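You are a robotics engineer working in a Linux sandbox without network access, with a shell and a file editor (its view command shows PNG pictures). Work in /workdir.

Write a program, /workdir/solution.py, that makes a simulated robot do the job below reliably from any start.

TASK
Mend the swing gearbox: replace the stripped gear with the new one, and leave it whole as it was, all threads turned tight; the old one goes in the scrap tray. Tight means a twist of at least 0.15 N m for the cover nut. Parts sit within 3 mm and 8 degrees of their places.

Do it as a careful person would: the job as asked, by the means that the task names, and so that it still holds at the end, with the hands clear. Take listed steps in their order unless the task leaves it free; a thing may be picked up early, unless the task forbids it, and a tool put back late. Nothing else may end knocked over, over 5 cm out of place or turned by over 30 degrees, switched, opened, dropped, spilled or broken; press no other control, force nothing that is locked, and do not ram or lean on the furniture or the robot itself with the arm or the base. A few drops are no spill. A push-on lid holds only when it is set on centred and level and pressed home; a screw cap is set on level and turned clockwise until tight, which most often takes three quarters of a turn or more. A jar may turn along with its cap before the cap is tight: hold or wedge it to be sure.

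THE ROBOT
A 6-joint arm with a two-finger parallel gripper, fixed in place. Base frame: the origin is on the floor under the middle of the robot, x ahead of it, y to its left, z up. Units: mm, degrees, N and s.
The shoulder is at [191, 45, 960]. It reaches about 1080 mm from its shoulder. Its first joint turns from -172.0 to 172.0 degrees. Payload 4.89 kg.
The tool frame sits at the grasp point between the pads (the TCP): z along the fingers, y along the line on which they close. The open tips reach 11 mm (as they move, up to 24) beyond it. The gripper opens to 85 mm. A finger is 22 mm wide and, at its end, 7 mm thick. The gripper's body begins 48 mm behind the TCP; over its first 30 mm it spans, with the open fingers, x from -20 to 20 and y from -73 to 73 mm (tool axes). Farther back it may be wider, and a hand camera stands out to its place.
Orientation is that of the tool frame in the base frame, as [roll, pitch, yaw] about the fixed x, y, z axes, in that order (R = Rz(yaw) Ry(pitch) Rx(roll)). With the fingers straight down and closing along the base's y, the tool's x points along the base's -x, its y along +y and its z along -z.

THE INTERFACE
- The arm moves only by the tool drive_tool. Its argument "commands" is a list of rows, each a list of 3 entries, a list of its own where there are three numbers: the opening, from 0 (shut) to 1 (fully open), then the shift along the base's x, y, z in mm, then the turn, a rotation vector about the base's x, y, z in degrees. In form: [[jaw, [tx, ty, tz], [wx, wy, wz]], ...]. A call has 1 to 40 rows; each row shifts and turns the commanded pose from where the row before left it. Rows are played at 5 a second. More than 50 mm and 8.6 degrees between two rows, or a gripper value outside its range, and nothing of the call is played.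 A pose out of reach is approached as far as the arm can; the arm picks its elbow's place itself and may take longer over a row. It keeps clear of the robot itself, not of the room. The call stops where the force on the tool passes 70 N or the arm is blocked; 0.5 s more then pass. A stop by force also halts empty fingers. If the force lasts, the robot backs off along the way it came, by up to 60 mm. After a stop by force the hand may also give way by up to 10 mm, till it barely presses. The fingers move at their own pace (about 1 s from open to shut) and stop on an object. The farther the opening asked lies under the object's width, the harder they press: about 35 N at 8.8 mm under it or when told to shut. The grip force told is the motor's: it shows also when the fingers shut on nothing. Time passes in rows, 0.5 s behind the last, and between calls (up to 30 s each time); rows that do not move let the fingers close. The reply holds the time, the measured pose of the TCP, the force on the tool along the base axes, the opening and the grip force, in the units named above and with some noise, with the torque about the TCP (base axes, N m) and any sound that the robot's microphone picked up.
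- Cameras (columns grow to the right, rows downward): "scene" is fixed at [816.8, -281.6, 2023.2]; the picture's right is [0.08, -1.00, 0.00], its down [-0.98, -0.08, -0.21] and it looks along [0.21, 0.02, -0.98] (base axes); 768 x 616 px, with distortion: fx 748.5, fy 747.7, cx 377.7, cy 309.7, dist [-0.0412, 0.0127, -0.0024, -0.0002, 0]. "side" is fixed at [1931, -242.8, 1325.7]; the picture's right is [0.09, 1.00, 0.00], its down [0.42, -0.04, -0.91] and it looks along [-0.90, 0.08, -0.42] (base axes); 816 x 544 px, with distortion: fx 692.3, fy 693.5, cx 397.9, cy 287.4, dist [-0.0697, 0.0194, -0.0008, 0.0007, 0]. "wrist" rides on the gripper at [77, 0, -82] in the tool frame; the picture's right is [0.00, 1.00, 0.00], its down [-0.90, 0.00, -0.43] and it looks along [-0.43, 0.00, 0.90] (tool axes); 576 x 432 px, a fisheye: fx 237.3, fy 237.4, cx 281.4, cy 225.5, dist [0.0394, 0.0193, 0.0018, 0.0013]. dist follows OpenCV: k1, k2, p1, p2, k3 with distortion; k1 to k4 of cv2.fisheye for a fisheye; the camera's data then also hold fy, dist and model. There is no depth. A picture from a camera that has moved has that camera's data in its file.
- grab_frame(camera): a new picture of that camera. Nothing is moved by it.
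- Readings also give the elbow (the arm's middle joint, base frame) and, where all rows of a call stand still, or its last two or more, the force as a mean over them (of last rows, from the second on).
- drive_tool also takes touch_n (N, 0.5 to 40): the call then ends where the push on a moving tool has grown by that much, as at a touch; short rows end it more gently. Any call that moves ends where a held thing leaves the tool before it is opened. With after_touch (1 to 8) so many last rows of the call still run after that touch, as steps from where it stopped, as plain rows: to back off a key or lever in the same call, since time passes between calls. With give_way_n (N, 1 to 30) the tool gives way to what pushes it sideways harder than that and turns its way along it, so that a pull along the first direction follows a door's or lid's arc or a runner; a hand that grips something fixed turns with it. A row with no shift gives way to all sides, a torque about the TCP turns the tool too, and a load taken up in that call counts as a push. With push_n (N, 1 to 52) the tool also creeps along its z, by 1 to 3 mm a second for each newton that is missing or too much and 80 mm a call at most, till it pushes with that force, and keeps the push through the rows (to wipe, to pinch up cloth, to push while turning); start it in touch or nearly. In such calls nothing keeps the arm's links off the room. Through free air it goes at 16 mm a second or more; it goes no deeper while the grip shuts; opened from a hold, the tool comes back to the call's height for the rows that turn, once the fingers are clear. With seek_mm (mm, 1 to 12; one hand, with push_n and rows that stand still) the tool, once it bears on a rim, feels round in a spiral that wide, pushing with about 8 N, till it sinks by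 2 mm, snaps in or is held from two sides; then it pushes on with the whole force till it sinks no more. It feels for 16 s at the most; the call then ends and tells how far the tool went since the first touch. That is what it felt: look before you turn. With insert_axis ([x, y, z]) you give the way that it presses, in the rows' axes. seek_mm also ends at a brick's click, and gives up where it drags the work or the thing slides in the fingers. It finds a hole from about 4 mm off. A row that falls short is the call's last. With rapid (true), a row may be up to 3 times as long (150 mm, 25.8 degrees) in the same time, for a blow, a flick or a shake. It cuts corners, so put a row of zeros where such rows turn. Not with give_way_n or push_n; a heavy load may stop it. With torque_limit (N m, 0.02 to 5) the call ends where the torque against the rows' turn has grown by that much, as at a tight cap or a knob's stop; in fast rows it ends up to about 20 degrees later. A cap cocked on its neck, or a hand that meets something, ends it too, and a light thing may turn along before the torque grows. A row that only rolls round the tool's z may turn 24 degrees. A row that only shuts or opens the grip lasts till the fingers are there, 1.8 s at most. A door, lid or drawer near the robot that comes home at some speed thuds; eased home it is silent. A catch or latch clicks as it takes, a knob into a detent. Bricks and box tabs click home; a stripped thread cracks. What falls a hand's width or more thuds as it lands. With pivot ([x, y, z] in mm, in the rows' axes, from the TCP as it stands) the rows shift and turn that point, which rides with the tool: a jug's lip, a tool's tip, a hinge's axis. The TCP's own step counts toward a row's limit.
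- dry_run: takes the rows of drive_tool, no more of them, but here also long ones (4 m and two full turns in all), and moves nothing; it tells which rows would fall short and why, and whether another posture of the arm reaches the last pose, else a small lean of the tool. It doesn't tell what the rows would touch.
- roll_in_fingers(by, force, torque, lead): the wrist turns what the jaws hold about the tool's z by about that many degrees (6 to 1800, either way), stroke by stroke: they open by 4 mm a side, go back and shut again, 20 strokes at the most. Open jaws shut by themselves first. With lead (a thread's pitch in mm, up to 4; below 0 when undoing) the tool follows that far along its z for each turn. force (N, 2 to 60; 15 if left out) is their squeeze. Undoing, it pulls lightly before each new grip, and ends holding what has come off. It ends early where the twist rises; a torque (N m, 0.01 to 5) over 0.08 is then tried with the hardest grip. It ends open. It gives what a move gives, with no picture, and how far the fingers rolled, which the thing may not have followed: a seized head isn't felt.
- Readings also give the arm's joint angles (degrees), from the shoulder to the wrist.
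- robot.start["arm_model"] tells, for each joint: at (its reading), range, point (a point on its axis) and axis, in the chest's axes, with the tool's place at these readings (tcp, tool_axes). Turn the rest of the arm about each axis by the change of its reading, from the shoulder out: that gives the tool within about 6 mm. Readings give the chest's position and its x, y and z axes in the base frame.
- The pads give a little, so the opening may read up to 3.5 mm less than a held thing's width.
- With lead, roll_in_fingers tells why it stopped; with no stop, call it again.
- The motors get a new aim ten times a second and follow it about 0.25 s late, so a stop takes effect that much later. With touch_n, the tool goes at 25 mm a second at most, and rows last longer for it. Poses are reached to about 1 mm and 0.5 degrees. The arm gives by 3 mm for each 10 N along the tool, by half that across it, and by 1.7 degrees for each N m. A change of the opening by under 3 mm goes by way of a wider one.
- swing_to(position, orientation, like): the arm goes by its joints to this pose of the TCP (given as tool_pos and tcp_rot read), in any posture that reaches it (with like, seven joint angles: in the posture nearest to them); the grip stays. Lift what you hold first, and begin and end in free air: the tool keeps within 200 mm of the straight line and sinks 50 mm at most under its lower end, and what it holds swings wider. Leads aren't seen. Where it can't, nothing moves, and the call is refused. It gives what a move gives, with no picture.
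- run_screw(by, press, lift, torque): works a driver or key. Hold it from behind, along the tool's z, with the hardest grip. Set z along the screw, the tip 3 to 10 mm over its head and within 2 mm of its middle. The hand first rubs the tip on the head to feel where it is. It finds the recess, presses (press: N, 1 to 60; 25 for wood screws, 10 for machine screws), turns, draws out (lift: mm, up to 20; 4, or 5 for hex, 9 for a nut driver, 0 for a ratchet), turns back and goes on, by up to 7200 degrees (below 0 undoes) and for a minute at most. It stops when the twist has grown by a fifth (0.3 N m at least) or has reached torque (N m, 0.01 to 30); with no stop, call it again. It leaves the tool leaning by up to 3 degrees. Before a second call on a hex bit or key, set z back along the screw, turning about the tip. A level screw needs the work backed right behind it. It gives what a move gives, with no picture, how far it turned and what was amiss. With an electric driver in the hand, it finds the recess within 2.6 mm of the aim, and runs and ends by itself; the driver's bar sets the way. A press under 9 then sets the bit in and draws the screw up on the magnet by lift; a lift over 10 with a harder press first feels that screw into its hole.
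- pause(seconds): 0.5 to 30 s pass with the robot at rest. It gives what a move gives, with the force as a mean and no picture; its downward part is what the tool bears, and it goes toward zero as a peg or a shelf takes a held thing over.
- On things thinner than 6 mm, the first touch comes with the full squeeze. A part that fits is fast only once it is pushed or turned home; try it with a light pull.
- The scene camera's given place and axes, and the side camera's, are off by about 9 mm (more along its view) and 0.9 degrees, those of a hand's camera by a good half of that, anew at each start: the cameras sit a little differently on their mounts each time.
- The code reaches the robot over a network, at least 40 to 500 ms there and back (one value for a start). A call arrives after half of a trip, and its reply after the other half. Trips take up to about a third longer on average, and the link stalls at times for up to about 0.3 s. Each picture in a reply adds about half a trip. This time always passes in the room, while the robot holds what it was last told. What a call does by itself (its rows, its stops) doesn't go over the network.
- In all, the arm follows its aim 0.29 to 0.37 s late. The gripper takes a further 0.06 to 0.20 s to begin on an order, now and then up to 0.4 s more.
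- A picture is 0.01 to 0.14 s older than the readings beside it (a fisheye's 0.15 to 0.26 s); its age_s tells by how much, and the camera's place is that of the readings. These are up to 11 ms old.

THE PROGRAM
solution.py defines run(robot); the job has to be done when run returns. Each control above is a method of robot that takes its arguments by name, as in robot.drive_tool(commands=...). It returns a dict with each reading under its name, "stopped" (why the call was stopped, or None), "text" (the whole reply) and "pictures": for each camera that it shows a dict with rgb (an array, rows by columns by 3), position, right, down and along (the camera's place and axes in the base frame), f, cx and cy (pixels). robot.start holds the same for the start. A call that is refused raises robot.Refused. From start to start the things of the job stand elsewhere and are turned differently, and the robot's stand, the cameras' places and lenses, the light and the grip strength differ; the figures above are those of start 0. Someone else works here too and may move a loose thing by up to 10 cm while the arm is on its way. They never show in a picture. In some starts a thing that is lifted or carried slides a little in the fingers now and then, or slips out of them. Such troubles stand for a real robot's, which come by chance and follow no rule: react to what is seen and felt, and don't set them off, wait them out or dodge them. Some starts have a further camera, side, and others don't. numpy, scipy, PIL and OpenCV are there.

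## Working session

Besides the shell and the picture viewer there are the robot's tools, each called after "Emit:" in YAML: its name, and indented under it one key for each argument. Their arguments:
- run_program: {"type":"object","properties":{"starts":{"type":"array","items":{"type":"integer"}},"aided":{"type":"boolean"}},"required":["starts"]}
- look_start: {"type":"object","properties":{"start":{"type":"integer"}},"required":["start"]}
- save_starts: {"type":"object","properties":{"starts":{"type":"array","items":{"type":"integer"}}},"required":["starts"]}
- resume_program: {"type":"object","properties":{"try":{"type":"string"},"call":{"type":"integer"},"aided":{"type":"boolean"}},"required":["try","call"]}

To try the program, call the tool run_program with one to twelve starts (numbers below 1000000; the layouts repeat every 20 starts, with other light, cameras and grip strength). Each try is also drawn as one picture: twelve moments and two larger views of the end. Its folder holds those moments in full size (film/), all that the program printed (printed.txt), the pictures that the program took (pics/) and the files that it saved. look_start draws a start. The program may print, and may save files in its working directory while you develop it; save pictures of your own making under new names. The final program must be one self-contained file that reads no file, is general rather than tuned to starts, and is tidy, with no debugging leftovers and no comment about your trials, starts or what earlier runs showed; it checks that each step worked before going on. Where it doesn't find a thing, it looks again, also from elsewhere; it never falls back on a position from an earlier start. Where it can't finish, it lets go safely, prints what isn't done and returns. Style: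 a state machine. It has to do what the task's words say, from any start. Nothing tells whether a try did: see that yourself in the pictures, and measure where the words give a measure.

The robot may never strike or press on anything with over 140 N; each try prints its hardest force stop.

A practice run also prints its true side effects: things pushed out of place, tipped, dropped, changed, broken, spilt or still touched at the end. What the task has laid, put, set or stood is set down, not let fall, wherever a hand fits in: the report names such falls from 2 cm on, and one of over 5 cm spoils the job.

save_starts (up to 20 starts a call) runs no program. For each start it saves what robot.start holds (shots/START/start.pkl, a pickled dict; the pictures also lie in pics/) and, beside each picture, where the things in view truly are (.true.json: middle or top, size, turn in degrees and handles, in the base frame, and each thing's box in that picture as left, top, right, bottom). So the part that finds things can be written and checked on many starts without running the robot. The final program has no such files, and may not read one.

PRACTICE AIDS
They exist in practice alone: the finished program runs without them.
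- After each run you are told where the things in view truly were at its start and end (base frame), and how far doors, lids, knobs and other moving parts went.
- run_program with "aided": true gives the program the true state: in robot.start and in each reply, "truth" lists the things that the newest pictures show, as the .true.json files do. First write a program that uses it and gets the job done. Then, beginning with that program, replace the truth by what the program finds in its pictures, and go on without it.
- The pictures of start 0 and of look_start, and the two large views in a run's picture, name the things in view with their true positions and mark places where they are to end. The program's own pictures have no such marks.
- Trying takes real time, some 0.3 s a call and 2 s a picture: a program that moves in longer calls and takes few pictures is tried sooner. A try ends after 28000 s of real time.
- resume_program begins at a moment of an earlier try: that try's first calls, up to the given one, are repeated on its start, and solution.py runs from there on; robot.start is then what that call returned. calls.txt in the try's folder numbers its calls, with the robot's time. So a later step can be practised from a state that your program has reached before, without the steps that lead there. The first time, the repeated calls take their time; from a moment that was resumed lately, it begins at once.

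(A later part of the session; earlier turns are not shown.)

```bash
cd /workdir; wc -l src/*.py; cat src/a_geometry.py src/b_parts.py
```

```text
  208 src/a_geometry.py
  131 src/b_parts.py
  289 src/c_vision.py
  327 src/d_bench.py
  373 src/f_job.py
 1328 total
"""Mends the swing gearbox: takes it apart, swaps the stripped gear and rebuilds it.

Units are mm, degrees and N. A pose is a 4 x 4 matrix in the base frame. A part's own frame
lies in the middle of its foot, z up. The gearbox's frame lies on the bench under the knob,
with x towards the cover nut.
"""
import functools
import itertools
from dataclasses import dataclass

import cv2
import numpy as np
from scipy.optimize import least_squares
from scipy.spatial.transform import Rotation

UP = np.array([0.0, 0.0, 1.0])


# ---------------------------------------------------------------- geometry

def shift(x=0.0, y=0.0, z=0.0):
    pose = np.eye(4)
    pose[:3, 3] = x, y, z
    return pose


def turn(x=0.0, y=0.0, z=0.0):
    """The pose turned by this rotation vector."""
    pose = np.eye(4)
    pose[:3, :3] = cv2.Rodrigues(np.radians([x, y, z]))[0]
    return pose


def turn_of(pose):
    return Rotation.from_matrix(pose[:3, :3]).as_rotvec(degrees=True)


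def inverse(pose):
    return np.linalg.inv(pose)


def apply(pose, points):
    return np.asarray(points, float) @ pose[:3, :3].T + pose[:3, 3]


def at(pose, position):
    """The same attitude at another position."""
    pose = pose.copy()
    pose[:3, 3] = position
    return pose


def raised(pose, by):
    return shift(z=by) @ pose


def pointing_down(heading, lean=0, roll=0):
    """The tool's attitude with its camera towards the heading. Leaning below zero lowers the camera."""
    return turn(z=heading) @ turn(x=180) @ turn(y=lean) @ turn(x=roll)


def heading_of(tool):
    return np.degrees(np.arctan2(tool[1, 1], tool[0, 1])) + 90


def wrap(angle):
    return (angle + 180) % 360 - 180


def yaw_of(pose):
    return np.degrees(np.arctan2(pose[1, 0], pose[0, 0]))


def tilt_of(pose):
    return np.degrees(np.arccos(np.clip(pose[2, 2], -1, 1)))


def angle_between(a, b):
    return np.linalg.norm(turn_of(a @ inverse(b)))


def unit(vectors):
    return vectors / (np.linalg.norm(vectors, axis=-1, keepdims=True) + 1e-12)


def grid(*axes):
    return np.stack(np.meshgrid(*axes, indexing='ij'), -1).reshape(-1, len(axes)).astype(float)


def span(half, step):
    return np.arange(-(half // step), half // step + 1) * float(step)


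def apart(a, b):
    """The level distance between two poses."""
    return np.linalg.norm(a[:2, 3] - b[:2, 3])


def first_of(items):
    return items[0]


class Shape:
    """A solid of drums (radius, bottom, top) on its z axis and of boxes (low corner, high
    corner), with the mouths of its holes (x, radius, z, facing up 1 or down -1)."""

    def __init__(self, drums=(), boxes=(), holes=(), spacing=1.5):
        self.drums, self.holes = drums, holes
        self.boxes = [np.array(box, float) for box in boxes]
        self.spacing = spacing
        lines = [self.ring(0, r, z) for r, *ends in drums for z in ends]
        for box in self.boxes:
            corners = grid(*box.T)
            lines += [self.line(a, b) for a, b in itertools.combinations(corners, 2)
                      if np.count_nonzero(a - b) == 1]
        self.wire = np.vstack(lines)
        low, high = self.wire[:, :3].min(0), self.wire[:, :3].max(0)
        self.middle = (low + high) / 2
        self.radius = np.linalg.norm(self.wire[:, :3] - self.middle, axis=1).max()
        self.height = high[2]

    def ring(self, x, radius, z):
        a = np.linspace(0, 2 * np.pi, max(16, int(6.3 * radius / self.spacing)), endpoint=False)
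        return np.c_[x + radius * np.cos(a), radius * np.sin(a), 0 * a + z, -np.sin(a), np.cos(a), 0 * a]

    def line(self, a, b):
        count = max(1, int(np.linalg.norm(b - a) / self.spacing))
        points = a + (np.arange(count)[:, None] + 0.5) / count * (b - a)
        return np.c_[points, np.tile(unit(b - a), (count, 1))]

    def hides(self, pose, points, eye):
        """Which of the points the solid covers or holds, seen from the eye."""
        local = inverse(pose)
        points = apply(local, points)
        way = apply(local, eye) - points + 1e-7
        hidden = np.zeros(len(points), bool)
        for low, high in self.boxes:
            a, b = (low + 0.15 - points) / way, (high - 0.15 - points) / way
            hidden |= np.minimum(a, b).max(1).clip(0) < np.maximum(a, b).min(1).clip(max=1)
        level = (way[:, :2] ** 2).sum(1)
        nearest = -(way * points)[:, :2].sum(1) / level
        for radius, bottom, top in self.drums:
            inside = ((points[:, :2] ** 2).sum(1) - (radius - 0.1) ** 2) / level
            chord = np.sqrt((nearest ** 2 - inside).clip(0))
            a, b = (bottom + 0.05 - points[:, 2]) / way[:, 2], (top - 0.05 - points[:, 2]) / way[:, 2]
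            hidden |= (np.maximum(np.minimum(a, b), nearest - chord).clip(0)
                       < np.minimum(np.maximum(a, b), nearest + chord).clip(max=1))
        return hidden

    def distance(self, pose, points):
        """How far each point lies outside the solid, below zero within it."""
        points = apply(inverse(pose), points)
        beyond = [np.maximum(low - points, points - high) for low, high in self.boxes]
        beyond += [np.stack([np.hypot(points[..., 0], points[..., 1]) - radius,
                             np.maximum(bottom - points[..., 2], points[..., 2] - top)], -1)
                   for radius, bottom, top in self.drums]
        return np.min([np.linalg.norm(b.clip(0), axis=-1) + b.max(-1).clip(max=0) for b in beyond], axis=0)

    def edges(self, pose, eye):
        """Points on the edges that the eye sees, and the edges' directions there."""
        x, y, z = apply(inverse(pose), eye)
        lines = [self.wire] + [self.ring(*hole[:3]) for hole in self.holes if (z - hole[2]) * hole[3] > 0]
        for radius, bottom, top in self.drums:
            if np.hypot(x, y) > radius:
                for a in np.arctan2(y, x) + np.array([-1, 1]) * np.arccos(radius / np.hypot(x, y)):
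                    foot = radius * np.array([np.cos(a), np.sin(a), 0])
                    lines.append(self.line(foot + UP * bottom, foot + UP * top))
        lines = np.vstack(lines)
        points, ways = apply(pose, lines[:, :3]), lines[:, 3:] @ pose[:3, :3].T
        seen = ~self.hides(pose, points, eye)
        return points[seen], ways[seen]

    def face(self, pose, eye):
        """Points that the eye sees within the solid's outline."""
        middle = apply(pose, self.middle)
        along = unit(middle - eye)
        across = unit(np.cross(along, [0.6, 0.8, 0.0]))
        steps = np.linspace(-1, 1, 15) * self.radius
        points = middle + grid(steps, steps) @ [across, np.cross(along, across)]
        return points[self.hides(pose, eye + (points - eye) * 3, eye)]


@functools.lru_cache(256)
def hand_shape(opening):
    """The fingers, their links and the gripper's body in the tool frame."""
    gap, tip = opening / 2, tip_reach(opening)
    boxes = [[(-36, -45, -150), (36, 45, -72)]]
    for x, inner, outer, back, front in [(11.5, gap, gap + 8.5, tip - 38, tip),
                                         (14, gap + 5, gap + 15, tip - 45, tip - 16),
                                         (20, gap + 1, gap + 32, tip - 62, tip - 42),
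                                         (20, 0, 75, -80, tip - 62)]:
        boxes += [[(-x, inner, back), (x, outer, front)], [(-x, -outer, back), (x, -inner, front)]]
    return Shape(boxes=boxes, spacing=7)


@functools.lru_cache(256)
def hand_points(opening, width):
    """Points all over the hand and its camera in the tool frame, with its finger tips both at
    this opening and closed to this width."""
    behind = Shape([(48, -240, -150)], [[(20, -25, -110), (100, 25, -62)]], spacing=14)
    tips = [grid((-11, 0, 11), (-gap - 7.5, -gap, gap, gap + 7.5), [tip_reach(2 * gap)])
            for gap in (opening / 2, width / 2)]
    return np.vstack([hand_shape(opening).wire[::2, :3], behind.wire[:, :3], *tips])


def tip_reach(opening):
    """How far the finger tips stand out beyond the tool point."""
    return 23.8 - 12.8 * (opening / 85) ** 2.4


# ---------------------------------------------------------------- the things of the job

@dataclass(eq=False)
class Part:
    name: str
    shape: Shape
    colour: tuple               # ranges of log(red / green), log(green / blue) and log(lightness)
    rests: tuple = (0,)         # the tilts at which it can lie on a level surface
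    topple: float = 0           # let go at a tilt up to this, it still comes to stand
    seat: tuple = (0, 0)        # x and z of its foot in the gearbox's frame
    width: float = 0            # where the fingers hold it
    opening: float = 0          # of the fingers, to come and go
    tips: float = 0             # height of the finger tips over its foot
    entry: float = 0            # height over its seat from which it can meet anything
    play: float = 3             # how far over its seat it may seem when it is home
    grip_x: float = 0
    is_round: bool = True


def gear(name, colour):
    return Part(name, Shape([(21.4, 0, 5.2), (6.8, 5.2, 28.3)], holes=[(0, 3.3, 28.3, 1), (0, 3.3, 0, -1)]),
                colour, rests=(0, 122, 180), topple=40,
                seat=(27.6, 44), width=14, opening=28, tips=13, entry=21, play=4.5)


KNOB = Part('knob', Shape([(7.7, 0, 13.5), (9.4, 13.5, 22)], holes=[(0, 4.6, 0, -1)]),
            colour=((0.5, 3), (-0.2, 0.35), (-1.8, 0)),
            rests=(0, 82, 180), topple=15, seat=(0, 84), width=20, opening=40, tips=5, entry=11)
NUT = Part('cover nut', Shape([(6.8, 0, 16), (11.6, 16, 25.7)], holes=[(0, 3.2, 25.7, 1), (0, 3.2, 0, -1)]),
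           colour=((0, 0.3), (0.35, 2), (-1.4, 0.3)),
           rests=(0, 74, 90, 180), topple=11, seat=(69.5, 64), width=24, opening=42, tips=16.5, entry=9)
COVER = Part('cover', Shape(boxes=[[(-25.8, -28.9, 0), (58.2, 28.9, 16.5)], [(58.2, -9.6, 0), (79.4, 9.6, 4)]],
                            holes=[(0, 5, 16.5, 1), (69.5, 3.6, 4, 1), (69.5, 3.6, 0, -1)], spacing=2),
             colour=((0.02, 0.14), (0.11, 0.3), (-0.7, 0.3)),
             rests=(0, -90, 180), topple=40, seat=(0, 60), width=58, opening=78, tips=6, entry=22,
             grip_x=20, is_round=False)
SPINDLE = Part('clutch spindle', Shape([(7, 0, 8), (13.8, 8, 14.6), (7.6, 14.6, 28.6), (4.4, 28.6, 50.2)]),
               colour=((-0.12, 0.1), (-0.15, 0.08), (-4, -0.85)),
               rests=(0, 105), topple=12, seat=(0, 44), width=9, opening=28, tips=31.5, entry=21, play=4)
OLD_GEAR = gear('stripped gear', ((0.22, 0.9), (0.17, 1.0), (-2, -0.5)))
NEW_GEAR = gear('new gear', ((-0.06, 0.1), (-0.09, 0.07), (-0.55, 0.5)))
TRAY = Part('scrap tray', Shape(boxes=[[(-49, -39, 0), (49, 39, 21)]], spacing=3),
            colour=((-1, -0.18), (0.08, 0.5), (-2.5, -0.4)), is_round=False)



def hollow_box(low, high, floor, *more):
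    """An open box with thin walls and its floor at this height, and more boxes with it."""
    (x, y, z), (x2, y2, top) = low, high
    return Shape(boxes=[[low, (x2, y2, floor)], [low, (x + 3, y2, top)], [low, (x2, y + 3, top)],
                        [(x2 - 3, y, z), high], [(x, y2 - 3, z), high], *more], spacing=20)


TRAY_FLOOR = 4
TRAY_BODY = hollow_box((-50, -40, 0), (50, 40, 22), TRAY_FLOOR)
BOARD = Shape(boxes=[[(-150, -42, 0), (103, 69, 8)]], spacing=20)
HOUSING = hollow_box((-25, -27, 8), (57, 27, 65), 44, [(57, -11, 8), (82, 11, 60)], [(66, -4, 60), (73, 4, 72)],
                     [(25, -3, 44), (31, 3, 65)], [(-25, 8, 44), (8, 21, 59)], [(86, -36, 8), (98, -24, 22)])
MOTOR = Shape([(46, 50, 123), (5, 20, 160)], spacing=20)
FIXTURES = [(BOARD, shift()), (HOUSING, shift()), (MOTOR, shift(0, 14, 52) @ turn(y=-90))]
BENCH_GUESS = 760
HOVER = 32                      # how far back from a grasp the open hand is clear of the part
LEAN_RANGE = -25, 65            # of the tool while it sets a part down


@dataclass
class Grip:
    """The tool's pose on a part, the part's width there and the opening to come and go with."""
    tool: np.ndarray
    width: float
    opening: float


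def seat_of(part):
    return shift(part.seat[0], 0, part.seat[1])


def grasp_of(part, heading=180, lean=0):
    """The tool's usual pose in the frame of the part that it holds."""
    return shift(part.grip_x, 0, part.tips + 8) @ pointing_down(heading, lean) @ shift(z=8 - tip_reach(part.width))


def pinches_of(part, heading, lean):
    """Every way to hold the part with the tool turned so: the tool's pose in the part's frame,
    the width held, and how far the grip is from failing."""
    wire = part.shape.wire[::2, :3]
    for radius, bottom, top in part.shape.drums or [(part.width / 2, 0, part.shape.height)]:
        wider = wire[np.abs(wire[:, 1]) > radius + 0.3]
        line = grid([part.grip_x], [0], np.arange(bottom + 0.5, top))
        for z, depth in grid(np.arange(bottom + 2, top, 2.5), (3, 5, 8)):
            grasp = shift(part.grip_x, 0, z) @ pointing_down(heading, lean) @ shift(z=depth - tip_reach(2 * radius))
            across, _, along = apply(inverse(grasp), line).T
            within = np.sort(np.minimum(11 - np.abs(across), tip_reach(2 * radius) - along))[-4]
            free = hand_shape(2 * radius).distance(grasp, wider).min(initial=9)
            if within > 2.5 and free > 1.5:
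                yield grasp, 2 * radius, min(within, free + 1, 7)


def lean_to_stand(part, hold):
    """How the tool leans to set the held part down, and the tilt at which the part comes to rest:
    upright if the hand can lean that far, else on its side."""
    lean = np.degrees(np.arctan2(hold[0, 2], -hold[2, 2]))
    lean += 360 * (lean < -150)
    for rest in 0, np.copysign(part.rests[1], lean):
        tool_lean = np.clip(lean - rest, *LEAN_RANGE)
        if abs(lean - rest - tool_lean) <= part.topple:
            break
    return tool_lean, rest


def bottom_of(part, pose):
    return apply(pose, part.shape.wire[:, :3])[:, 2].min()


def attitudes_of(part, tilts, level):
    """The part lying on a level at these tilts, turned every way that shows."""
    poses = [turn(z=yaw) @ turn(y=tilt) for tilt in tilts
             for yaw in range(0, 360, 9 if not part.is_round else 360 if tilt % 180 == 0 else 20)]
    return [raised(pose, level - bottom_of(part, pose)) for pose in poses]


def settle(part, pose, level):
    """The pose at rest on the level that is next to this pose, or None if there is none near."""
    excess = min((tilt_of(pose) - abs(rest) for rest in part.rests), key=abs)
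    if abs(excess) > 9 or abs(bottom_of(part, pose) - level) > 4.5:
        return None
    middle = shift(*apply(pose, part.shape.middle))
    pose = middle @ turn(*unit(np.cross(pose[:3, 2], UP)) * excess) @ inverse(middle) @ pose
    return raised(pose, level - bottom_of(part, pose))
```

```bash
cd /workdir; cat src/c_vision.py
```

```text
# ---------------------------------------------------------------- vision

class View:
    """A picture, its camera and the things (shape, pose) known to block its sight."""

    def __init__(self, picture, mount=np.zeros(6), blinds=()):
        self.rgb = np.ascontiguousarray(picture['rgb'], np.uint8)
        self.soft = cv2.GaussianBlur(self.rgb.astype(np.float32), (0, 0), 0.7)
        self.focal = np.array([picture['f'], picture.get('fy', picture['f'])])
        self.centre = np.array([picture['cx'], picture['cy']])
        self.fisheye = picture.get('model') == 'fisheye'
        self.lens = np.array(picture.get('dist', np.zeros(5)), float)
        left, _, right = np.linalg.svd(np.array([picture['right'], picture['down'], picture['along']]).T)
        self.stated = shift(*picture['position'])
        self.stated[:3, :3] = left @ right
        self.blinds = list(blinds)
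        self.remount(mount)

    def remount(self, mount):
        """Corrects the stated camera pose by a shift and a turn in the camera's own axes."""
        self.pose = self.stated @ shift(*mount[:3]) @ turn(*mount[3:])
        self.eye = self.pose[:3, 3]

    def project(self, points):
        local = (points - self.eye) @ self.pose[:3, :3]
        k = self.lens
        if self.fisheye:
            off = np.hypot(local[..., 0], local[..., 1]) + 1e-9
            angle = np.arctan2(off, local[..., 2])
            a = angle ** 2
            bent = local[..., :2] * (angle * (1 + a * (k[0] + a * (k[1] + a * (k[2] + a * k[3])))) / off)[..., None]
        else:
            flat = (local[..., :2] / local[..., 2:].clip(1e-3)).clip(-1.5, 1.5)
            a = (flat ** 2).sum(-1, keepdims=True)
            skew = np.array([k[3], k[2]])
            bent = flat * (1 + a * (k[0] + a * (k[1] + a * k[4])) + 2 * (flat @ skew)[..., None]) + a * skew
        return bent * self.focal + self.centre

    def sees(self, points):
        pixels = self.project(points)
        seen = ((pixels > 3) & (pixels < np.array(self.rgb.shape[1::-1]) - 4)).all(1)
        if self.fisheye:
            seen &= np.linalg.norm(pixels - self.centre, axis=1) < 1.12 * self.focal[0]
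        for shape, pose in self.blinds:
            seen &= ~shape.hides(pose, points, self.eye)
        return seen

    def nearest_edges(self, pixels, normals, reach):
        """How far along each normal the clearest colour step lies, and its strength."""
        steps = span(reach + 1, 0.5)
        where = (pixels[:, None] + steps[:, None] * normals[:, None]).astype(np.float32)
        colours = cv2.remap(self.soft, where[..., 0], where[..., 1], cv2.INTER_CUBIC)
        slope = np.linalg.norm(colours[:, 2:] - colours[:, :-2], axis=2)
        before, here, after, steps = slope[:, :-2], slope[:, 1:-1], slope[:, 2:], steps[2:-2]
        peaks = np.where((here >= before) & (here > after), np.sqrt(here) * np.exp(-0.5 * (steps / reach) ** 2), 0)
        best = np.arange(len(pixels)), peaks.argmax(1)
        bend = np.minimum(before[best] - 2 * here[best] + after[best], -1e-6)
        return steps[best[1]] + (0.25 * (before[best] - after[best]) / bend).clip(-1, 1), here[best] * (peaks[best] > 0)


class Plan:
    """A view redrawn on a level square around a centre, for matching parts against."""

    def __init__(self, view, centre, half, pitch=1.0):
        self.view, self.centre, self.pitch = view, np.array(centre, float), pitch
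        self.axis = span(half, pitch)
        count = len(self.axis)
        self.points = self.centre + grid(self.axis, self.axis, [0])
        pixels = view.project(self.points).reshape(count, count, 2).astype(np.float32)
        self.rgb = cv2.remap(view.soft, pixels[..., 0], pixels[..., 1], cv2.INTER_LINEAR)
        coarse = self.points.reshape(count, count, 3)[1::3, 1::3]
        seen = view.sees(coarse.reshape(-1, 3)).reshape(coarse.shape[:2]).astype(np.uint8)
        self.seen = cv2.resize(seen, (count, count), interpolation=cv2.INTER_NEAREST) > 0
        self.seen[[0, -1]] = self.seen[:, [0, -1]] = False
        self.hues = self.read_hues()
        self.grain = self.read_grain()
        self.matches = {}

    def read_hues(self):
        """Colour ratios and lightness, measured against the light grey of the bench."""
        sample = self.view.soft[::6, ::6].reshape(-1, 3) + 6
        greyish = sample[(sample.min(1) > 0.7 * sample.max(1)) & (sample.min(1) > 40)]
        white = np.full(3, 200.0)
        if len(greyish) > 50:
            level = greyish.sum(1)
            white = np.median(greyish[level >= np.percentile(level, 70)], axis=0)
        ratio = (self.rgb + 6) / white.astype(np.float32)
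        red, green, blue = np.log(ratio).transpose(2, 0, 1)
        return np.stack([red - green, green - blue, np.log(ratio.mean(2))], -1)

    def read_grain(self):
        """The direction of the edge at each cell, its angle doubled, as a complex number."""
        smooth = cv2.GaussianBlur(np.sqrt(self.rgb + 6), (0, 0), 0.9)
        along_x, along_y = np.gradient(smooth, axis=(0, 1))
        grain = ((along_x + 1j * along_y) ** 2).sum(2)
        energy = cv2.GaussianBlur((along_x ** 2 + along_y ** 2).sum(2), (0, 0), 1.5)
        grain = grain / (0.5 * np.abs(grain) + 0.5 * energy + 0.012) * self.seen
        return grain.astype(np.complex64)

    def match(self, part):
        """How well each cell has the part's colour, from 0 to 1."""
        if part not in self.matches:
            low, high = np.array(part.colour, np.float32).T
            beyond = np.maximum(low - self.hues, self.hues - high).clip(0) / np.float32([0.04, 0.04, 0.2])
            self.matches[part] = np.exp(-0.5 * (beyond ** 2).sum(2)) * self.seen
        return self.matches[part]

    def flatten(self, points):
        eye = self.view.eye
        return eye[:2] + (points[..., :2] - eye[:2]) * (eye[2] - self.centre[2]) / (eye[2] - points[..., 2:])

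    def cells(self, points):
        index = np.rint((self.flatten(points) - self.centre[:2] - self.axis[0]) / self.pitch).astype(np.int32)
        index = index.clip(0, len(self.axis) - 1)
        return index[..., 0], index[..., 1]

    def mean(self, values, cells, least=0.6):
        """Means over the cells in sight. Where few of them are, the mean fades."""
        return values.sum(-1) / np.maximum(self.seen[cells].sum(-1), least * values.shape[-1] + 1e-6)

    def judge(self, part, pose, shifts=np.zeros((1, 3))):
        """For each shift of the pose, how well the part's edges and its colour show there."""
        points, ways = part.shape.edges(pose, self.view.eye)
        way = unit(self.flatten(points + 0.1 * ways) - self.flatten(points)) @ [1, 1j]
        cells = self.cells(points + shifts[:, None])
        edges = self.mean(-(self.grain[cells] * way.conj() ** 2).real, cells)
        cells = self.cells(part.shape.face(pose, self.view.eye) + shifts[:, None])
        return edges + 0.5 * np.minimum(self.mean(self.match(part)[cells], cells) / 0.7, 1) - 0.5

    def best_shift(self, part, pose, shifts):
        scores = self.judge(part, pose, shifts)
        return scores.max(), shift(*shifts[scores.argmax()]) @ pose

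    def search(self, part, attitudes, half):
        """The likeliest poses of the part up to this far from the centre. An attitude is a pose
        of it whose height holds and whose place on the level is open."""
        size = int(0.8 * part.shape.radius / self.pitch) | 1
        colour = cv2.blur(self.match(part), (size, size))
        relief = cv2.blur(np.abs(self.grain), (2 * size + 1, 2 * size + 1))
        found = []
        for attitude in attitudes:
            middle = apply(attitude, part.shape.middle)
            for x, y in grid(span(half, 36), span(half, 36)):
                tile = np.r_[self.centre[:2] + (x, y), middle[2]]
                shifts = grid(span(18, 2), span(18, 2), [0])
                cells = self.cells(tile + shifts)
                promise = np.minimum(colour[cells], 0.6) * (relief[cells] > 0.15)
                shifts = shifts[promise > min(0.5, 0.5 * part.shape.radius / 50)]
                if len(shifts):
                    found.append(self.best_shift(part, shift(*(tile - middle)) @ attitude, shifts))
        found.sort(key=lambda item: -item[0])
        return [pose for _, pose in found[:24]]


def refine(views, members, pose, leeway, axes=None, reaches=(4, 3, 2, 1.5, 1.5)):
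    """Fits a pose to the edges in the views. Members (shape, place) ride on the pose. Leeway
    tells how far it may plausibly shift along and turn about the axes."""
    frame = at(np.eye(4) if axes is None else axes, pose[:3, 3])
    leeway = np.array(leeway, float)
    free = np.flatnonzero(leeway)
    change = np.zeros(6)

    def motion(step):
        return frame @ shift(*step[:3]) @ turn(*step[3:]) @ inverse(frame)

    for reach in reaches:
        normal, target = np.diag(leeway[free] ** -2), -change[free] / leeway[free] ** 2
        now = motion(change)
        placed = [(shape, now @ pose @ place) for shape, place in members]
        nudges = [motion(change + 0.01 * np.eye(6)[k]) @ inverse(now) for k in free]
        for view in views:
            points, ways = (np.vstack(a) for a in zip(*(shape.edges(p, view.eye) for shape, p in placed)))
            seen = view.sees(points)
            for shape, p in placed:
                seen &= ~shape.hides(p, points, view.eye)
            if seen.sum() < 10:
                continue
            points, ways = points[seen], ways[seen]
            pixels = view.project(points)
            across = unit(view.project(points + 0.1 * ways) - pixels)[:, ::-1] * (1, -1)
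            offset, strength = view.nearest_edges(pixels, across, reach)
            slopes = np.array([((view.project(apply(n, points)) - pixels) * across).sum(1) / 0.01 for n in nudges])
            weighted = slopes * 0.3 * np.minimum(strength / 15, 1) / (1 + (2 * offset / reach) ** 2)
            normal, target = normal + weighted @ slopes.T, target + weighted @ offset
        change[free] += np.linalg.solve(normal, target)
    return motion(change) @ pose


def fit(plan, part, guess, leeway, axes=None):
    """The part's pose near a guess, and how well the picture bears it out."""
    pose = refine([plan.view], [(part.shape, np.eye(4))], guess, leeway, axes)
    return plan.judge(part, pose)[0], pose


def sightings(views, part, centre, half, attitudes, support):
    """Poses of the part around the centre that the first view suggests, each with how well all
    views bear it out. support tells the height of what lies under a pose."""
    plans = [Plan(view, centre, half + part.shape.radius) for view in views]
    guesses = []
    for guess in plans[0].search(part, attitudes, half):
        middle = apply(guess, part.shape.middle)
        judges = [plan for plan in plans if plan.view.sees(middle[None])[0]] or plans[:1]
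        rises = np.arange(0, 19 if len(judges) > 1 else 1, 2)
        shifts = rises[:, None] * (views[0].eye - middle) / (views[0].eye - middle)[2]
        scores = np.mean([plan.judge(part, guess, shifts) for plan in judges], axis=0)
        guesses.append((scores.max(), shift(*shifts[scores.argmax()]) @ guess, judges))
    found = []
    about = shift(*part.shape.middle)
    for _, guess, judges in sorted(guesses, key=lambda item: -item[0])[:10]:
        seeing, members = [plan.view for plan in judges], [(part.shape, inverse(about))]
        pose = refine(seeing, members, guess @ about, (3, 3, 1, 4, 4, 6), reaches=(4, 3, 3, 2, 2, 1.5)) @ inverse(about)
        level = support(part, pose)
        resting = settle(part, pose, level)
        if resting is not None:
            resting = refine(seeing, members, resting @ about, (3, 3, 0, 0, 0, 6)) @ inverse(about)
            found.append((np.mean([plan.judge(part, resting) for plan in judges]), resting))
        if bottom_of(part, pose) > level - 2:
            found.append((np.mean([plan.judge(part, pose) for plan in judges]) - 0.13, pose))
    return found


def spot_gearbox(view, centre, half, pitch):
    """The best match for the closed gearbox: a red knob on a cream cover, beside a brass nut."""
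    plan = Plan(view, centre + UP * 105, half, pitch)
    red = plan.match(KNOB)
    spots = cv2.GaussianBlur(red, (0, 0), 5 / pitch) - 2 * cv2.GaussianBlur(red, (0, 0), 16 / pitch)
    spots[spots < cv2.dilate(spots, np.ones((9, 9)))] = 0
    shifts = grid(span(4, 2), span(4, 2), [0])
    best = 0, None
    for index in np.argsort(-spots.ravel())[:8]:
        for yaw in range(0, 360, 8) if spots.flat[index] > 0.05 else ():
            pose = shift(*plan.points[index, :2], centre[2]) @ turn(z=yaw)
            scores = sum(plan.judge(part, pose @ seat_of(part), shifts) for part in (KNOB, COVER, NUT)) / 3
            if scores.max() > best[0]:
                best = scores.max(), shift(*shifts[scores.argmax()]) @ pose
    return best


def calibrate(views, centre):
    """How the hand camera sits on its mount, from details that several views share."""
    features = []
    for view in views:
        plan = Plan(view, centre, 260)
        grey = plan.rgb.mean(2).astype(np.uint8)
        keys, codes = cv2.SIFT_create(1500, contrastThreshold=0.012).detectAndCompute(
            grey, cv2.erode(plan.seen.astype(np.uint8), np.ones((15, 15))))
        small = [k for k, key in enumerate(keys) if key.size < 12]
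        if len(small) > 10:
            points = centre + [(keys[k].pt[1] - 260, keys[k].pt[0] - 260, 0) for k in small]
            features.append((view, points, unit(points - view.eye) @ view.pose[:3, :3], codes[small]))
    pairs = []
    for (one, points, rays, codes), (other, points2, rays2, codes2) in itertools.combinations(features, 2):
        if np.linalg.norm(one.eye - other.eye) > 25:
            pairs += [(one.stated, rays[a.queryIdx], other.stated, rays2[a.trainIdx])
                      for a, b in cv2.BFMatcher().knnMatch(codes, codes2, k=2)
                      if a.distance < 0.75 * b.distance and np.linalg.norm(points[a.queryIdx] - points2[a.trainIdx]) < 70]
    if len(pairs) < 100:
        return None
    cameras, rays, cameras2, rays2 = (np.array(column) for column in zip(*pairs))

    def misses(mount):
        """By how many pixels the two rays of each pair fail to meet."""
        correction = shift(*mount[:3]) @ turn(*mount[3:])
        a, b = cameras @ correction, cameras2 @ correction
        ray_a, ray_b = np.einsum('nij,nj->ni', a[:, :3, :3], rays), np.einsum('nij,nj->ni', b[:, :3, :3], rays2)
        base = (b - a)[:, :3, 3]
        plane_a, plane_b = np.cross(base, ray_a), np.cross(base, ray_b)
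        return views[0].focal[0] * (plane_a * ray_b).sum(1) / np.sqrt((plane_a ** 2 + plane_b ** 2).sum(1))

    mount = np.zeros(6)
    for scale in (4, 1.2, 0.4):
        mount = least_squares(misses, mount, loss='cauchy', f_scale=scale).x
    return mount if (np.abs(misses(mount)) < 0.6).mean() > 0.4 else None


def measure_gearbox(views, guess):
    """The gearbox's pose from all views, and how well they bear it out."""
    parts = KNOB, COVER, NUT
    plans = [Plan(view, apply(guess, (30, 0, 80)), 140) for view in views]
    pose = guess
    for half, step in ((20, 4), (4, 1.5)):
        shifts = grid(span(half, step), span(half, step), span(2 * half, step))
        scores = sum(plan.judge(part, pose @ seat_of(part), shifts) for plan in plans for part in parts)
        pose = shift(*shifts[scores.argmax()]) @ pose
    pose = refine(views, [(part.shape, seat_of(part)) for part in parts], pose, (5, 5, 5, 0, 0, 8),
                  reaches=(7, 5, 4, 3, 2, 1.5, 1.5))
    return np.mean([plan.judge(part, pose @ seat_of(part)) for plan in plans for part in parts]), pose
```

```bash
cd /workdir; cat src/d_bench.py; ls src w
```

```text
# ---------------------------------------------------------------- the arm

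class Slipped(Exception):
    """The held part has left the fingers."""


class Blocked(Exception):
    """The hand met something on a way that should have been free."""


class Failed(Exception):
    """The job cannot go on."""


class Arm:
    """Moves the tool to poses in the base frame and watches over what it holds."""
    STILL = [0, 0, 0], [0, 0, 0]

    def __init__(self, robot):
        self.robot = robot
        self.chest = shift(*robot.start['chest position'])
        self.chest[:3, :3] = np.transpose(robot.start['chest axes'])
        self.mount = np.zeros(6)
        self.held = 0               # the width of what it holds
        self.read(robot.start)
        self.jaw = min(self.opening, 85)

    def read(self, reply):
        self.pose = shift(*reply['tool_pos'])
        self.pose[:3, :3] = Rotation.from_euler('xyz', reply['tcp_rot'], degrees=True).as_matrix()
        self.aim = self.pose
        self.opening = reply['opening']
        if self.held and not self.grips(self.held):
            self.held = 0
            raise Slipped
        return reply

    def grips(self, width):
        return abs(self.opening - width) < 3.5

    def posture(self, tool):
        """For a pose: the first and the last joint's angle, the reach left over, and the middles
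        of the three wrist joints."""
        tool = inverse(self.chest) @ tool
        wrist = tool[:3, 3] - 242 * tool[:3, 2]
        x, y, _ = wrist - (60, 0, 0)
        first = np.arctan2(y, x) - np.arcsin(134 / max(np.hypot(x, y), 134))
        side = np.array([-np.sin(first), np.cos(first), 0])
        inner = wrist - 100 * unit(np.cross(tool[:3, 2], side))
        spare = 817 - np.linalg.norm(inner - 134 * side - (60, 0, 0))
        return (np.degrees(first), wrap(np.degrees(first) + 180 - heading_of(tool)), spare,
                apply(self.chest, [wrist, inner, inner - 134 * side]))

    def reaches(self, tool, headroom=0):
        first, last, spare, _ = self.posture(raised(tool, headroom))
        return abs(first) < 160 and abs(last) < 160 - 0.3 * (180 - tilt_of(tool)) and 3 < spare < 560

    def way(self, start, goal, shares):
        """Poses between two, turning the way round that the last joint allows."""
        (first, last, *_), (first2, last2, *_) = self.posture(start), self.posture(goal)
        swing = (first2 - first) - (last2 - last)
        rest = turn_of(turn(z=-swing) @ goal @ inverse(start))
        return [at(turn(z=swing * share) @ turn(*rest * share) @ start, (start + share * (goal - start))[:3, 3])
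                for share in shares]

    def drive(self, rows, **options):
        return self.read(self.robot.drive_tool(commands=[[self.jaw / 85, *row] for row in rows], **options))

    def move(self, goal, speed=120, rest=0, **options):
        """Goes straight to the goal. Tells whether it got there."""
        start = at(self.pose, self.aim[:3, 3])
        angle = 20 * angle_between(*self.way(start, goal, [0, 0.05]))
        count = max(np.linalg.norm((goal - start)[:3, 3]) / (speed / 5), angle / (5 if self.held else 6.5), 1)
        if 'touch_n' in options:
            shares = np.linspace(0, 1, int(np.ceil(count)) + 1)
        else:
            shares = np.linspace(0, 1, int(np.ceil(1.1 * count)) + 1)
            shares -= 0.3 * np.sin(2 * np.pi * shares) / (2 * np.pi)
        poses = self.way(start, goal, shares)
        rows = [((b - a)[:3, 3].tolist(), turn_of(b @ inverse(a)).tolist()) for a, b in zip(poses, poses[1:])]
        rows += [self.STILL] * rest
        for first in range(0, len(rows), 40):
            if self.drive(rows[first:first + 40], **options)['stopped']:
                return False
        miss = np.linalg.norm((goal - self.pose)[:3, 3])
        if miss < 6:
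            self.aim = at(goal, (0.7 * goal + 0.3 * self.pose)[:3, 3])
        return miss < 15 and angle_between(goal, self.pose) < 6

    def go(self, goal, speed=120, rest=0):
        if not self.move(goal, speed, rest):
            raise Blocked

    def set_jaw(self, opening):
        self.held, self.jaw = 0, opening
        self.drive([self.STILL])

    def press(self, force, **options):
        return self.drive([self.STILL] * 3, push_n=force, **options)

    def roll(self, **options):
        """Turns what stands between the fingers, stroke by stroke. Tells why it stopped."""
        self.held = 0
        reply = self.read(self.robot.roll_in_fingers(**options))
        self.jaw = min(self.opening, 85)
        return reply['stopped'] or ''

    def look(self):
        picture = self.robot.grab_frame(camera='wrist')['pictures']['wrist']
        return View(picture, self.mount, [(hand_shape(self.opening), self.pose)])


# ---------------------------------------------------------------- the workplace

class Bench:
    """A map of the bench around the gearbox: where it is bare, and where clutter or its edge is."""
    HALF, PITCH, CLUTTER_HEIGHT = 330, 3, 45

    def __init__(self, views, centre, known):
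        self.centre = centre
        votes = sights = 0
        for view in views:
            plan = Plan(view, centre, self.HALF, self.PITCH)
            seen = plan.seen.ravel() & (np.linalg.norm(plan.points - view.eye, axis=1) < 1.9 * (view.eye - centre)[2])
            for shape, pose in known:
                seen &= ~shape.hides(pose, plan.points + 0.5 * UP, view.eye)
            seen = seen.reshape(plan.seen.shape)
            votes, sights = votes + (self.plain(plan) & seen), sights + seen
        beside = np.min([shape.distance(pose, plan.points) for shape, pose in known], axis=0).reshape(seen.shape) < 12
        bare = (((votes >= 0.7 * sights) & (votes >= 2)) | beside).astype(np.uint8)
        _, patches, sizes, _ = cv2.connectedComponentsWithStats(1 - bare)
        bare[sizes[patches, cv2.CC_STAT_AREA] < 25] = 1
        _, regions = cv2.connectedComponents(cv2.morphologyEx(bare, cv2.MORPH_OPEN, np.ones((5, 5))), connectivity=4)
        bare = (regions == regions[tuple(np.array(bare.shape) // 2)]).astype(np.uint8)
        bare[[0, -1]] = bare[:, [0, -1]] = 0
        inside, outside = (cv2.distanceTransform(mask, cv2.DIST_L2, 5) for mask in (bare, 1 - bare))
        self.margins = (inside - outside) * self.PITCH

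    @staticmethod
    def plain(plan):
        """The cells that show an even, light grey."""
        warm, cool, light = plan.hues.transpose(2, 0, 1)
        rough = cv2.morphologyEx(light, cv2.MORPH_GRADIENT, np.ones((3, 3)))
        return (np.abs(warm) < 0.1) & (np.abs(cool) < 0.1) & (light > -0.6) & (rough < 0.12)

    def margin(self, points):
        """The level distance from each point to the nearest clutter or edge."""
        index = np.rint((points[..., :2] - self.centre[:2] + self.HALF) / self.PITCH).astype(int)
        index = index.clip(0, len(self.margins) - 1)
        return self.margins[index[..., 0], index[..., 1]]

    def distance(self, points):
        return np.maximum(self.margin(points), points[..., 2] - self.centre[2] - self.CLUTTER_HEIGHT)


class Workplace:
    """Where the things are, and where that leaves room for the hand and for parts."""
    LEANS = 0, -7, -13, -19, -25
    FREE_AHEAD = 185            # beyond this x in the gearbox's frame the hand nears the tall leaflet

    def __init__(self, arm, gearbox):
        self.arm, self.gearbox = arm, gearbox
        self.level = gearbox[2, 3]
        self.places = {part: self.seat(part) for part in (KNOB, NUT, COVER, SPINDLE, OLD_GEAR)}
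        self.bench = None
        self.taken = []         # (shape, pose) where a part could not be set down
        self.barred = []        # poses that the tool could not get to

    def seat(self, part):
        return self.gearbox @ seat_of(part)

    def is_seated(self, part):
        return part in self.places and np.array_equal(self.places[part], self.seat(part))

    def is_on_seat_axis(self, part, pose):
        return apart(pose, self.seat(part)) < 3 and tilt_of(pose) < 12 and pose[2, 3] > self.level + 30

    def things(self, but=None):
        return ([(shape, self.gearbox @ place) for shape, place in FIXTURES]
                + [(TRAY_BODY if part is TRAY else part.shape, pose)
                   for part, pose in self.places.items() if part is not but])

    def support(self, part, pose):
        """The height of what lies under the part."""
        middle = apply(pose, part.shape.middle)
        below = middle - np.arange(0, middle[2] - self.level, 0.5)[:, None] * UP
        solid = np.any([shape.distance(place, below) < 0 for shape, place in self.things(part)], axis=0)
        return below[solid.argmax(), 2] + 0.25 if solid.any() else self.level

    def clearance(self, points, but=None):
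        return np.min([shape.distance(pose, points).min(-1) for shape, pose in self.things(but)], axis=0)

    def rate(self, tools, part, width, opening):
        """How much room the hand has at each pose, with minus infinity where it cannot be."""
        scores = np.full(len(tools), -np.inf)
        points = hand_points(opening, width)
        fit_for = [k for k, tool in enumerate(tools) if apply(tool, points)[:, 2].min() > self.level + 1.4
                   and self.arm.reaches(tool) and self.arm.reaches(tool, HOVER)
                   and not any(apart(tool, bad) < 10 and angle_between(tool, bad) < 14 for bad in self.barred)]
        for first in range(0, len(fit_for), 200):
            some = fit_for[first:first + 200]
            hand = np.array([apply(tools[k], points) for k in some])
            joints = np.array([self.arm.posture(tools[k])[3] for k in some])
            known = np.minimum(self.clearance(hand, part), self.clearance(joints, part) - 60)
            clutter = self.bench.distance(hand).min(1)
            along = [apply(inverse(self.gearbox), p)[..., 0].max(1) for p in (hand, joints)]
            ahead = np.maximum(along[0], along[1] + 45 - 0.3 * (joints[:, 0, 2] - self.level - 160)) - self.FREE_AHEAD
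            low = self.level + 165 - joints[..., 2].min(1)
            rating = np.minimum(known, 14) + 0.4 * np.minimum(clutter, 12) - 0.6 * ahead.clip(0) - 0.1 * low.clip(0)
            scores[some] = np.where((known > -1.5) & (low < 60), rating + 3 * np.minimum(known - 2, 0), -np.inf)
        return scores

    def plan_grasp(self, part, for_tray):
        """The best grip on the part. It leans only where the part's place or the tray's calls for it."""
        pose = self.places[part]
        if self.is_on_seat_axis(part, pose):
            tool = self.plan_seating(part, inverse(grasp_of(part)))
            return None if tool is None else Grip(raised(tool, (pose - self.seat(part))[2, 3]), part.width, part.opening)
        if tilt_of(pose) > 12:
            return self.plan_rescue(part, pose)
        turns = span(180, 15) if part.is_round else (0, 180)
        leans = [lean for lean in self.LEANS
                 if not for_tray or self.plan_tray(part, inverse(grasp_of(part, lean=lean))) is not None]
        choices = grid(turns, self.LEANS)
        tools = [pose @ grasp_of(part, 180 + by, lean) for by, lean in choices]
        scores = self.rate(tools, part, part.width, part.opening) - np.abs(choices) @ (0.03, 0.3)
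        scores += 40 * np.isin(choices[:, 1], leans) + 10 * (choices[:, 1] == 0)
        return Grip(tools[scores.argmax()], part.width, part.opening) if scores.max() > -np.inf else None

    def plan_rescue(self, part, pose):
        """The grip on a part that has toppled which lets the hand turn it most nearly upright."""
        turns = [0]
        if part.is_round:
            pose = pose @ turn(z=np.degrees(np.arctan2(-pose[2, 1], -pose[2, 0])))
            turns = span(180, 20) if tilt_of(pose) > 170 else span(20, 20)
        pitch = np.degrees(np.arctan2(-pose[2, 0], pose[2, 2]))
        best = -np.inf, None
        for (heading, sign), lean in itertools.product(((0, 1), (180, -1)), (-34, -27, -15, 0, 15, 30)):
            for grasp, width, safety in pinches_of(part, heading, lean + sign * pitch):
                hold, opening = inverse(grasp), min(width + 16, 85)
                tool_lean, rest = lean_to_stand(part, hold)
                down = pointing_down(0, tool_lean)
                fall = max(bottom_of(part, down @ hold) - apply(down, hand_points(opening, width))[:, 2].min(), -1)
                worth = 1.5 * safety + 25 * (rest == 0) - 1.5 * fall - 0.25 * tilt_of(down @ hold) - 0.05 * abs(tool_lean)
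                if worth + 19 > best[0]:
                    tools = [pose @ turn(z=by) @ grasp for by in turns]
                    scores = worth + self.rate(tools, part, width, opening) - [30 * abs(tool[2, 1]) for tool in tools]
                    best = max(best, (scores.max(), Grip(tools[scores.argmax()], width, opening)), key=first_of)
        return best[1]

    def plan_seating(self, part, hold):
        """The tool's pose with the held part at its seat, the camera over the motor if it can be."""
        tool = self.seat(part) @ inverse(hold)
        x, _, z = (inverse(hold) - grasp_of(part))[:3, 3] if not part.is_round else (
            apart(inverse(hold), shift()), 0, (inverse(hold) - grasp_of(part))[2, 3])
        if abs(x) > 6 or not -3 < z < 9 or tilt_of(tool) < 174:
            return None
        for by in yaw_of(self.gearbox) - heading_of(tool) + np.array([180, 0]) if part.is_round else [0]:
            tool = self.seat(part) @ turn(z=by) @ inverse(hold)
            if self.arm.reaches(tool, HOVER):
                return tool
        return None

    def plan_set_down(self, part, hold, spot, width, opening):
        """The best pose of the tool with the held part come to rest on the spot, and its rating.
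        There has to be room for the next grasp as well."""
        tool_lean, rest = lean_to_stand(part, hold)
        headings = 180 + (span(180, 15) if part.is_round or abs(tool_lean) > 30 else np.array([0, 180]))
        tools, retakes = [], []
        for heading in headings:
            tool = at(self.gearbox, spot) @ pointing_down(heading, tool_lean)
            lowest = min(bottom_of(part, tool @ hold), apply(tool, hand_points(opening, width))[:, 2].min() - 1.5)
            tools.append(shift(*(spot - apply(tool @ hold, part.shape.middle))[:2], spot[2] - lowest) @ tool)
            retake = pointing_down(heading + 180 * (rest < 0), -30) if rest else pointing_down(180)
            retakes.append(raised(at(self.gearbox, spot) @ retake, 35))
        scores = self.rate(tools, part, width, opening) - 0.05 * np.abs(headings - 180) * (abs(tool_lean) < 30)
        if rest:
            scores = np.minimum(scores, self.rate(retakes, part, part.width, part.opening))
        return scores.max(), tools[scores.argmax()]

    def plan_tray(self, part, hold):
        if lean_to_stand(part, hold)[0] > 10 or lean_to_stand(part, hold)[1]:
            return None
        score, tool = self.plan_set_down(part, hold, self.places[TRAY][:3, 3] + TRAY_FLOOR * UP, part.width, part.opening)
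        return tool if score > -np.inf else None

    def plan_parking(self, part, hold, width, opening):
        """The tool's pose with the held part on a bare spot near the gearbox, where it can be
        taken again from straight above. The best spot for the cover is kept free for it."""
        others = self.things(part) + self.taken
        if part is not COVER and self.is_seated(COVER):
            cover_hold = inverse(grasp_of(COVER))
            tool = self.plan_parking(COVER, cover_hold, COVER.width, COVER.opening)
            if tool is not None:
                others.append((COVER.shape, tool @ cover_hold))
        spots = [self.gearbox @ shift(x, y) for x, y in grid(span(200, 8), span(200, 8))]
        spots = [spot for spot in spots if self.arm.reaches(spot @ pointing_down(180), 100)]
        outline = (part.shape.wire[::8, :3] - part.shape.middle) * (1, 1, 0) + 3 * UP
        outlines = np.array([apply(spot, outline) for spot in spots])
        margin = self.bench.margin(outlines).min(1)
        room = np.min([shape.distance(pose, outlines).min(1) for shape, pose in others], axis=0)
        far = np.linalg.norm(outlines.mean(1) - apply(self.gearbox, (20, 0, 0)), axis=1)
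        scores = np.minimum(margin, 26) + np.minimum(room, 32) - 0.06 * far
        best = -np.inf, None
        for index in [k for k in np.argsort(-scores) if margin[k] > 6 and room[k] > 6][:120]:
            if scores[index] + 19 > best[0]:
                score, tool = self.plan_set_down(part, hold, spots[index][:3, 3], width, opening)
                best = max(best, (score + scores[index], tool), key=first_of)
        return best[1]

    def plan_travel(self, start, goal, points):
        """Poses over the start and over the goal, no higher than these points of the hand and its
        load need to pass between them."""
        height = min(start[2, 3], goal[2, 3])
        shares = np.linspace(0, 1, 4 + int(apart(start, goal) / 12 + angle_between(start, goal) / 8))[1:]
        while True:
            ends = [raised(pose, max(height - pose[2, 3], 0)) for pose in (start, goal)]
            way = self.arm.way(*ends, shares)
            swept = np.vstack([apply(pose, points) for pose in way])
            joints = np.vstack([self.arm.posture(pose)[3] for pose in way])
            if height > self.level + 190 or min(self.clearance(swept) - 9, self.bench.distance(swept).min() - 3,
                                                self.clearance(joints) - 60, joints[:, 2].min() - self.level - 120,
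                                                swept[:, 2].min() - self.level - 9) > 0:
                return ends
            height += 6
src:
a_geometry.py
b_parts.py
c_vision.py
d_bench.py
f_job.py

w:
ba.py
ba0.py
build.sh
c.png
cal.py
cal2.py
cam.py
card.png
chk.py
col.py
crops.py
dims.py
dropfits.pkl
dropset.py
ds.py
e1.py
e10.py
e11.py
e2.py
e3.py
e4.py
e5.py
e6.py
e7.py
e8.py
e9.py
fits.pkl
harness.py
lib.py
m.png
m2.png
mont.py
mounts.pkl
mounts2.pkl
o1.py
probe.py
restore.py
scenes0.png
scenes1.png
shape.py
t1.py
t10.py
t11.py
t12.py
t13.py
t2.py
t3.py
t4.py
t4.txt
t5.py
t6.py
t7.py
t8.py
t9.py
tab.py
wser.py
```

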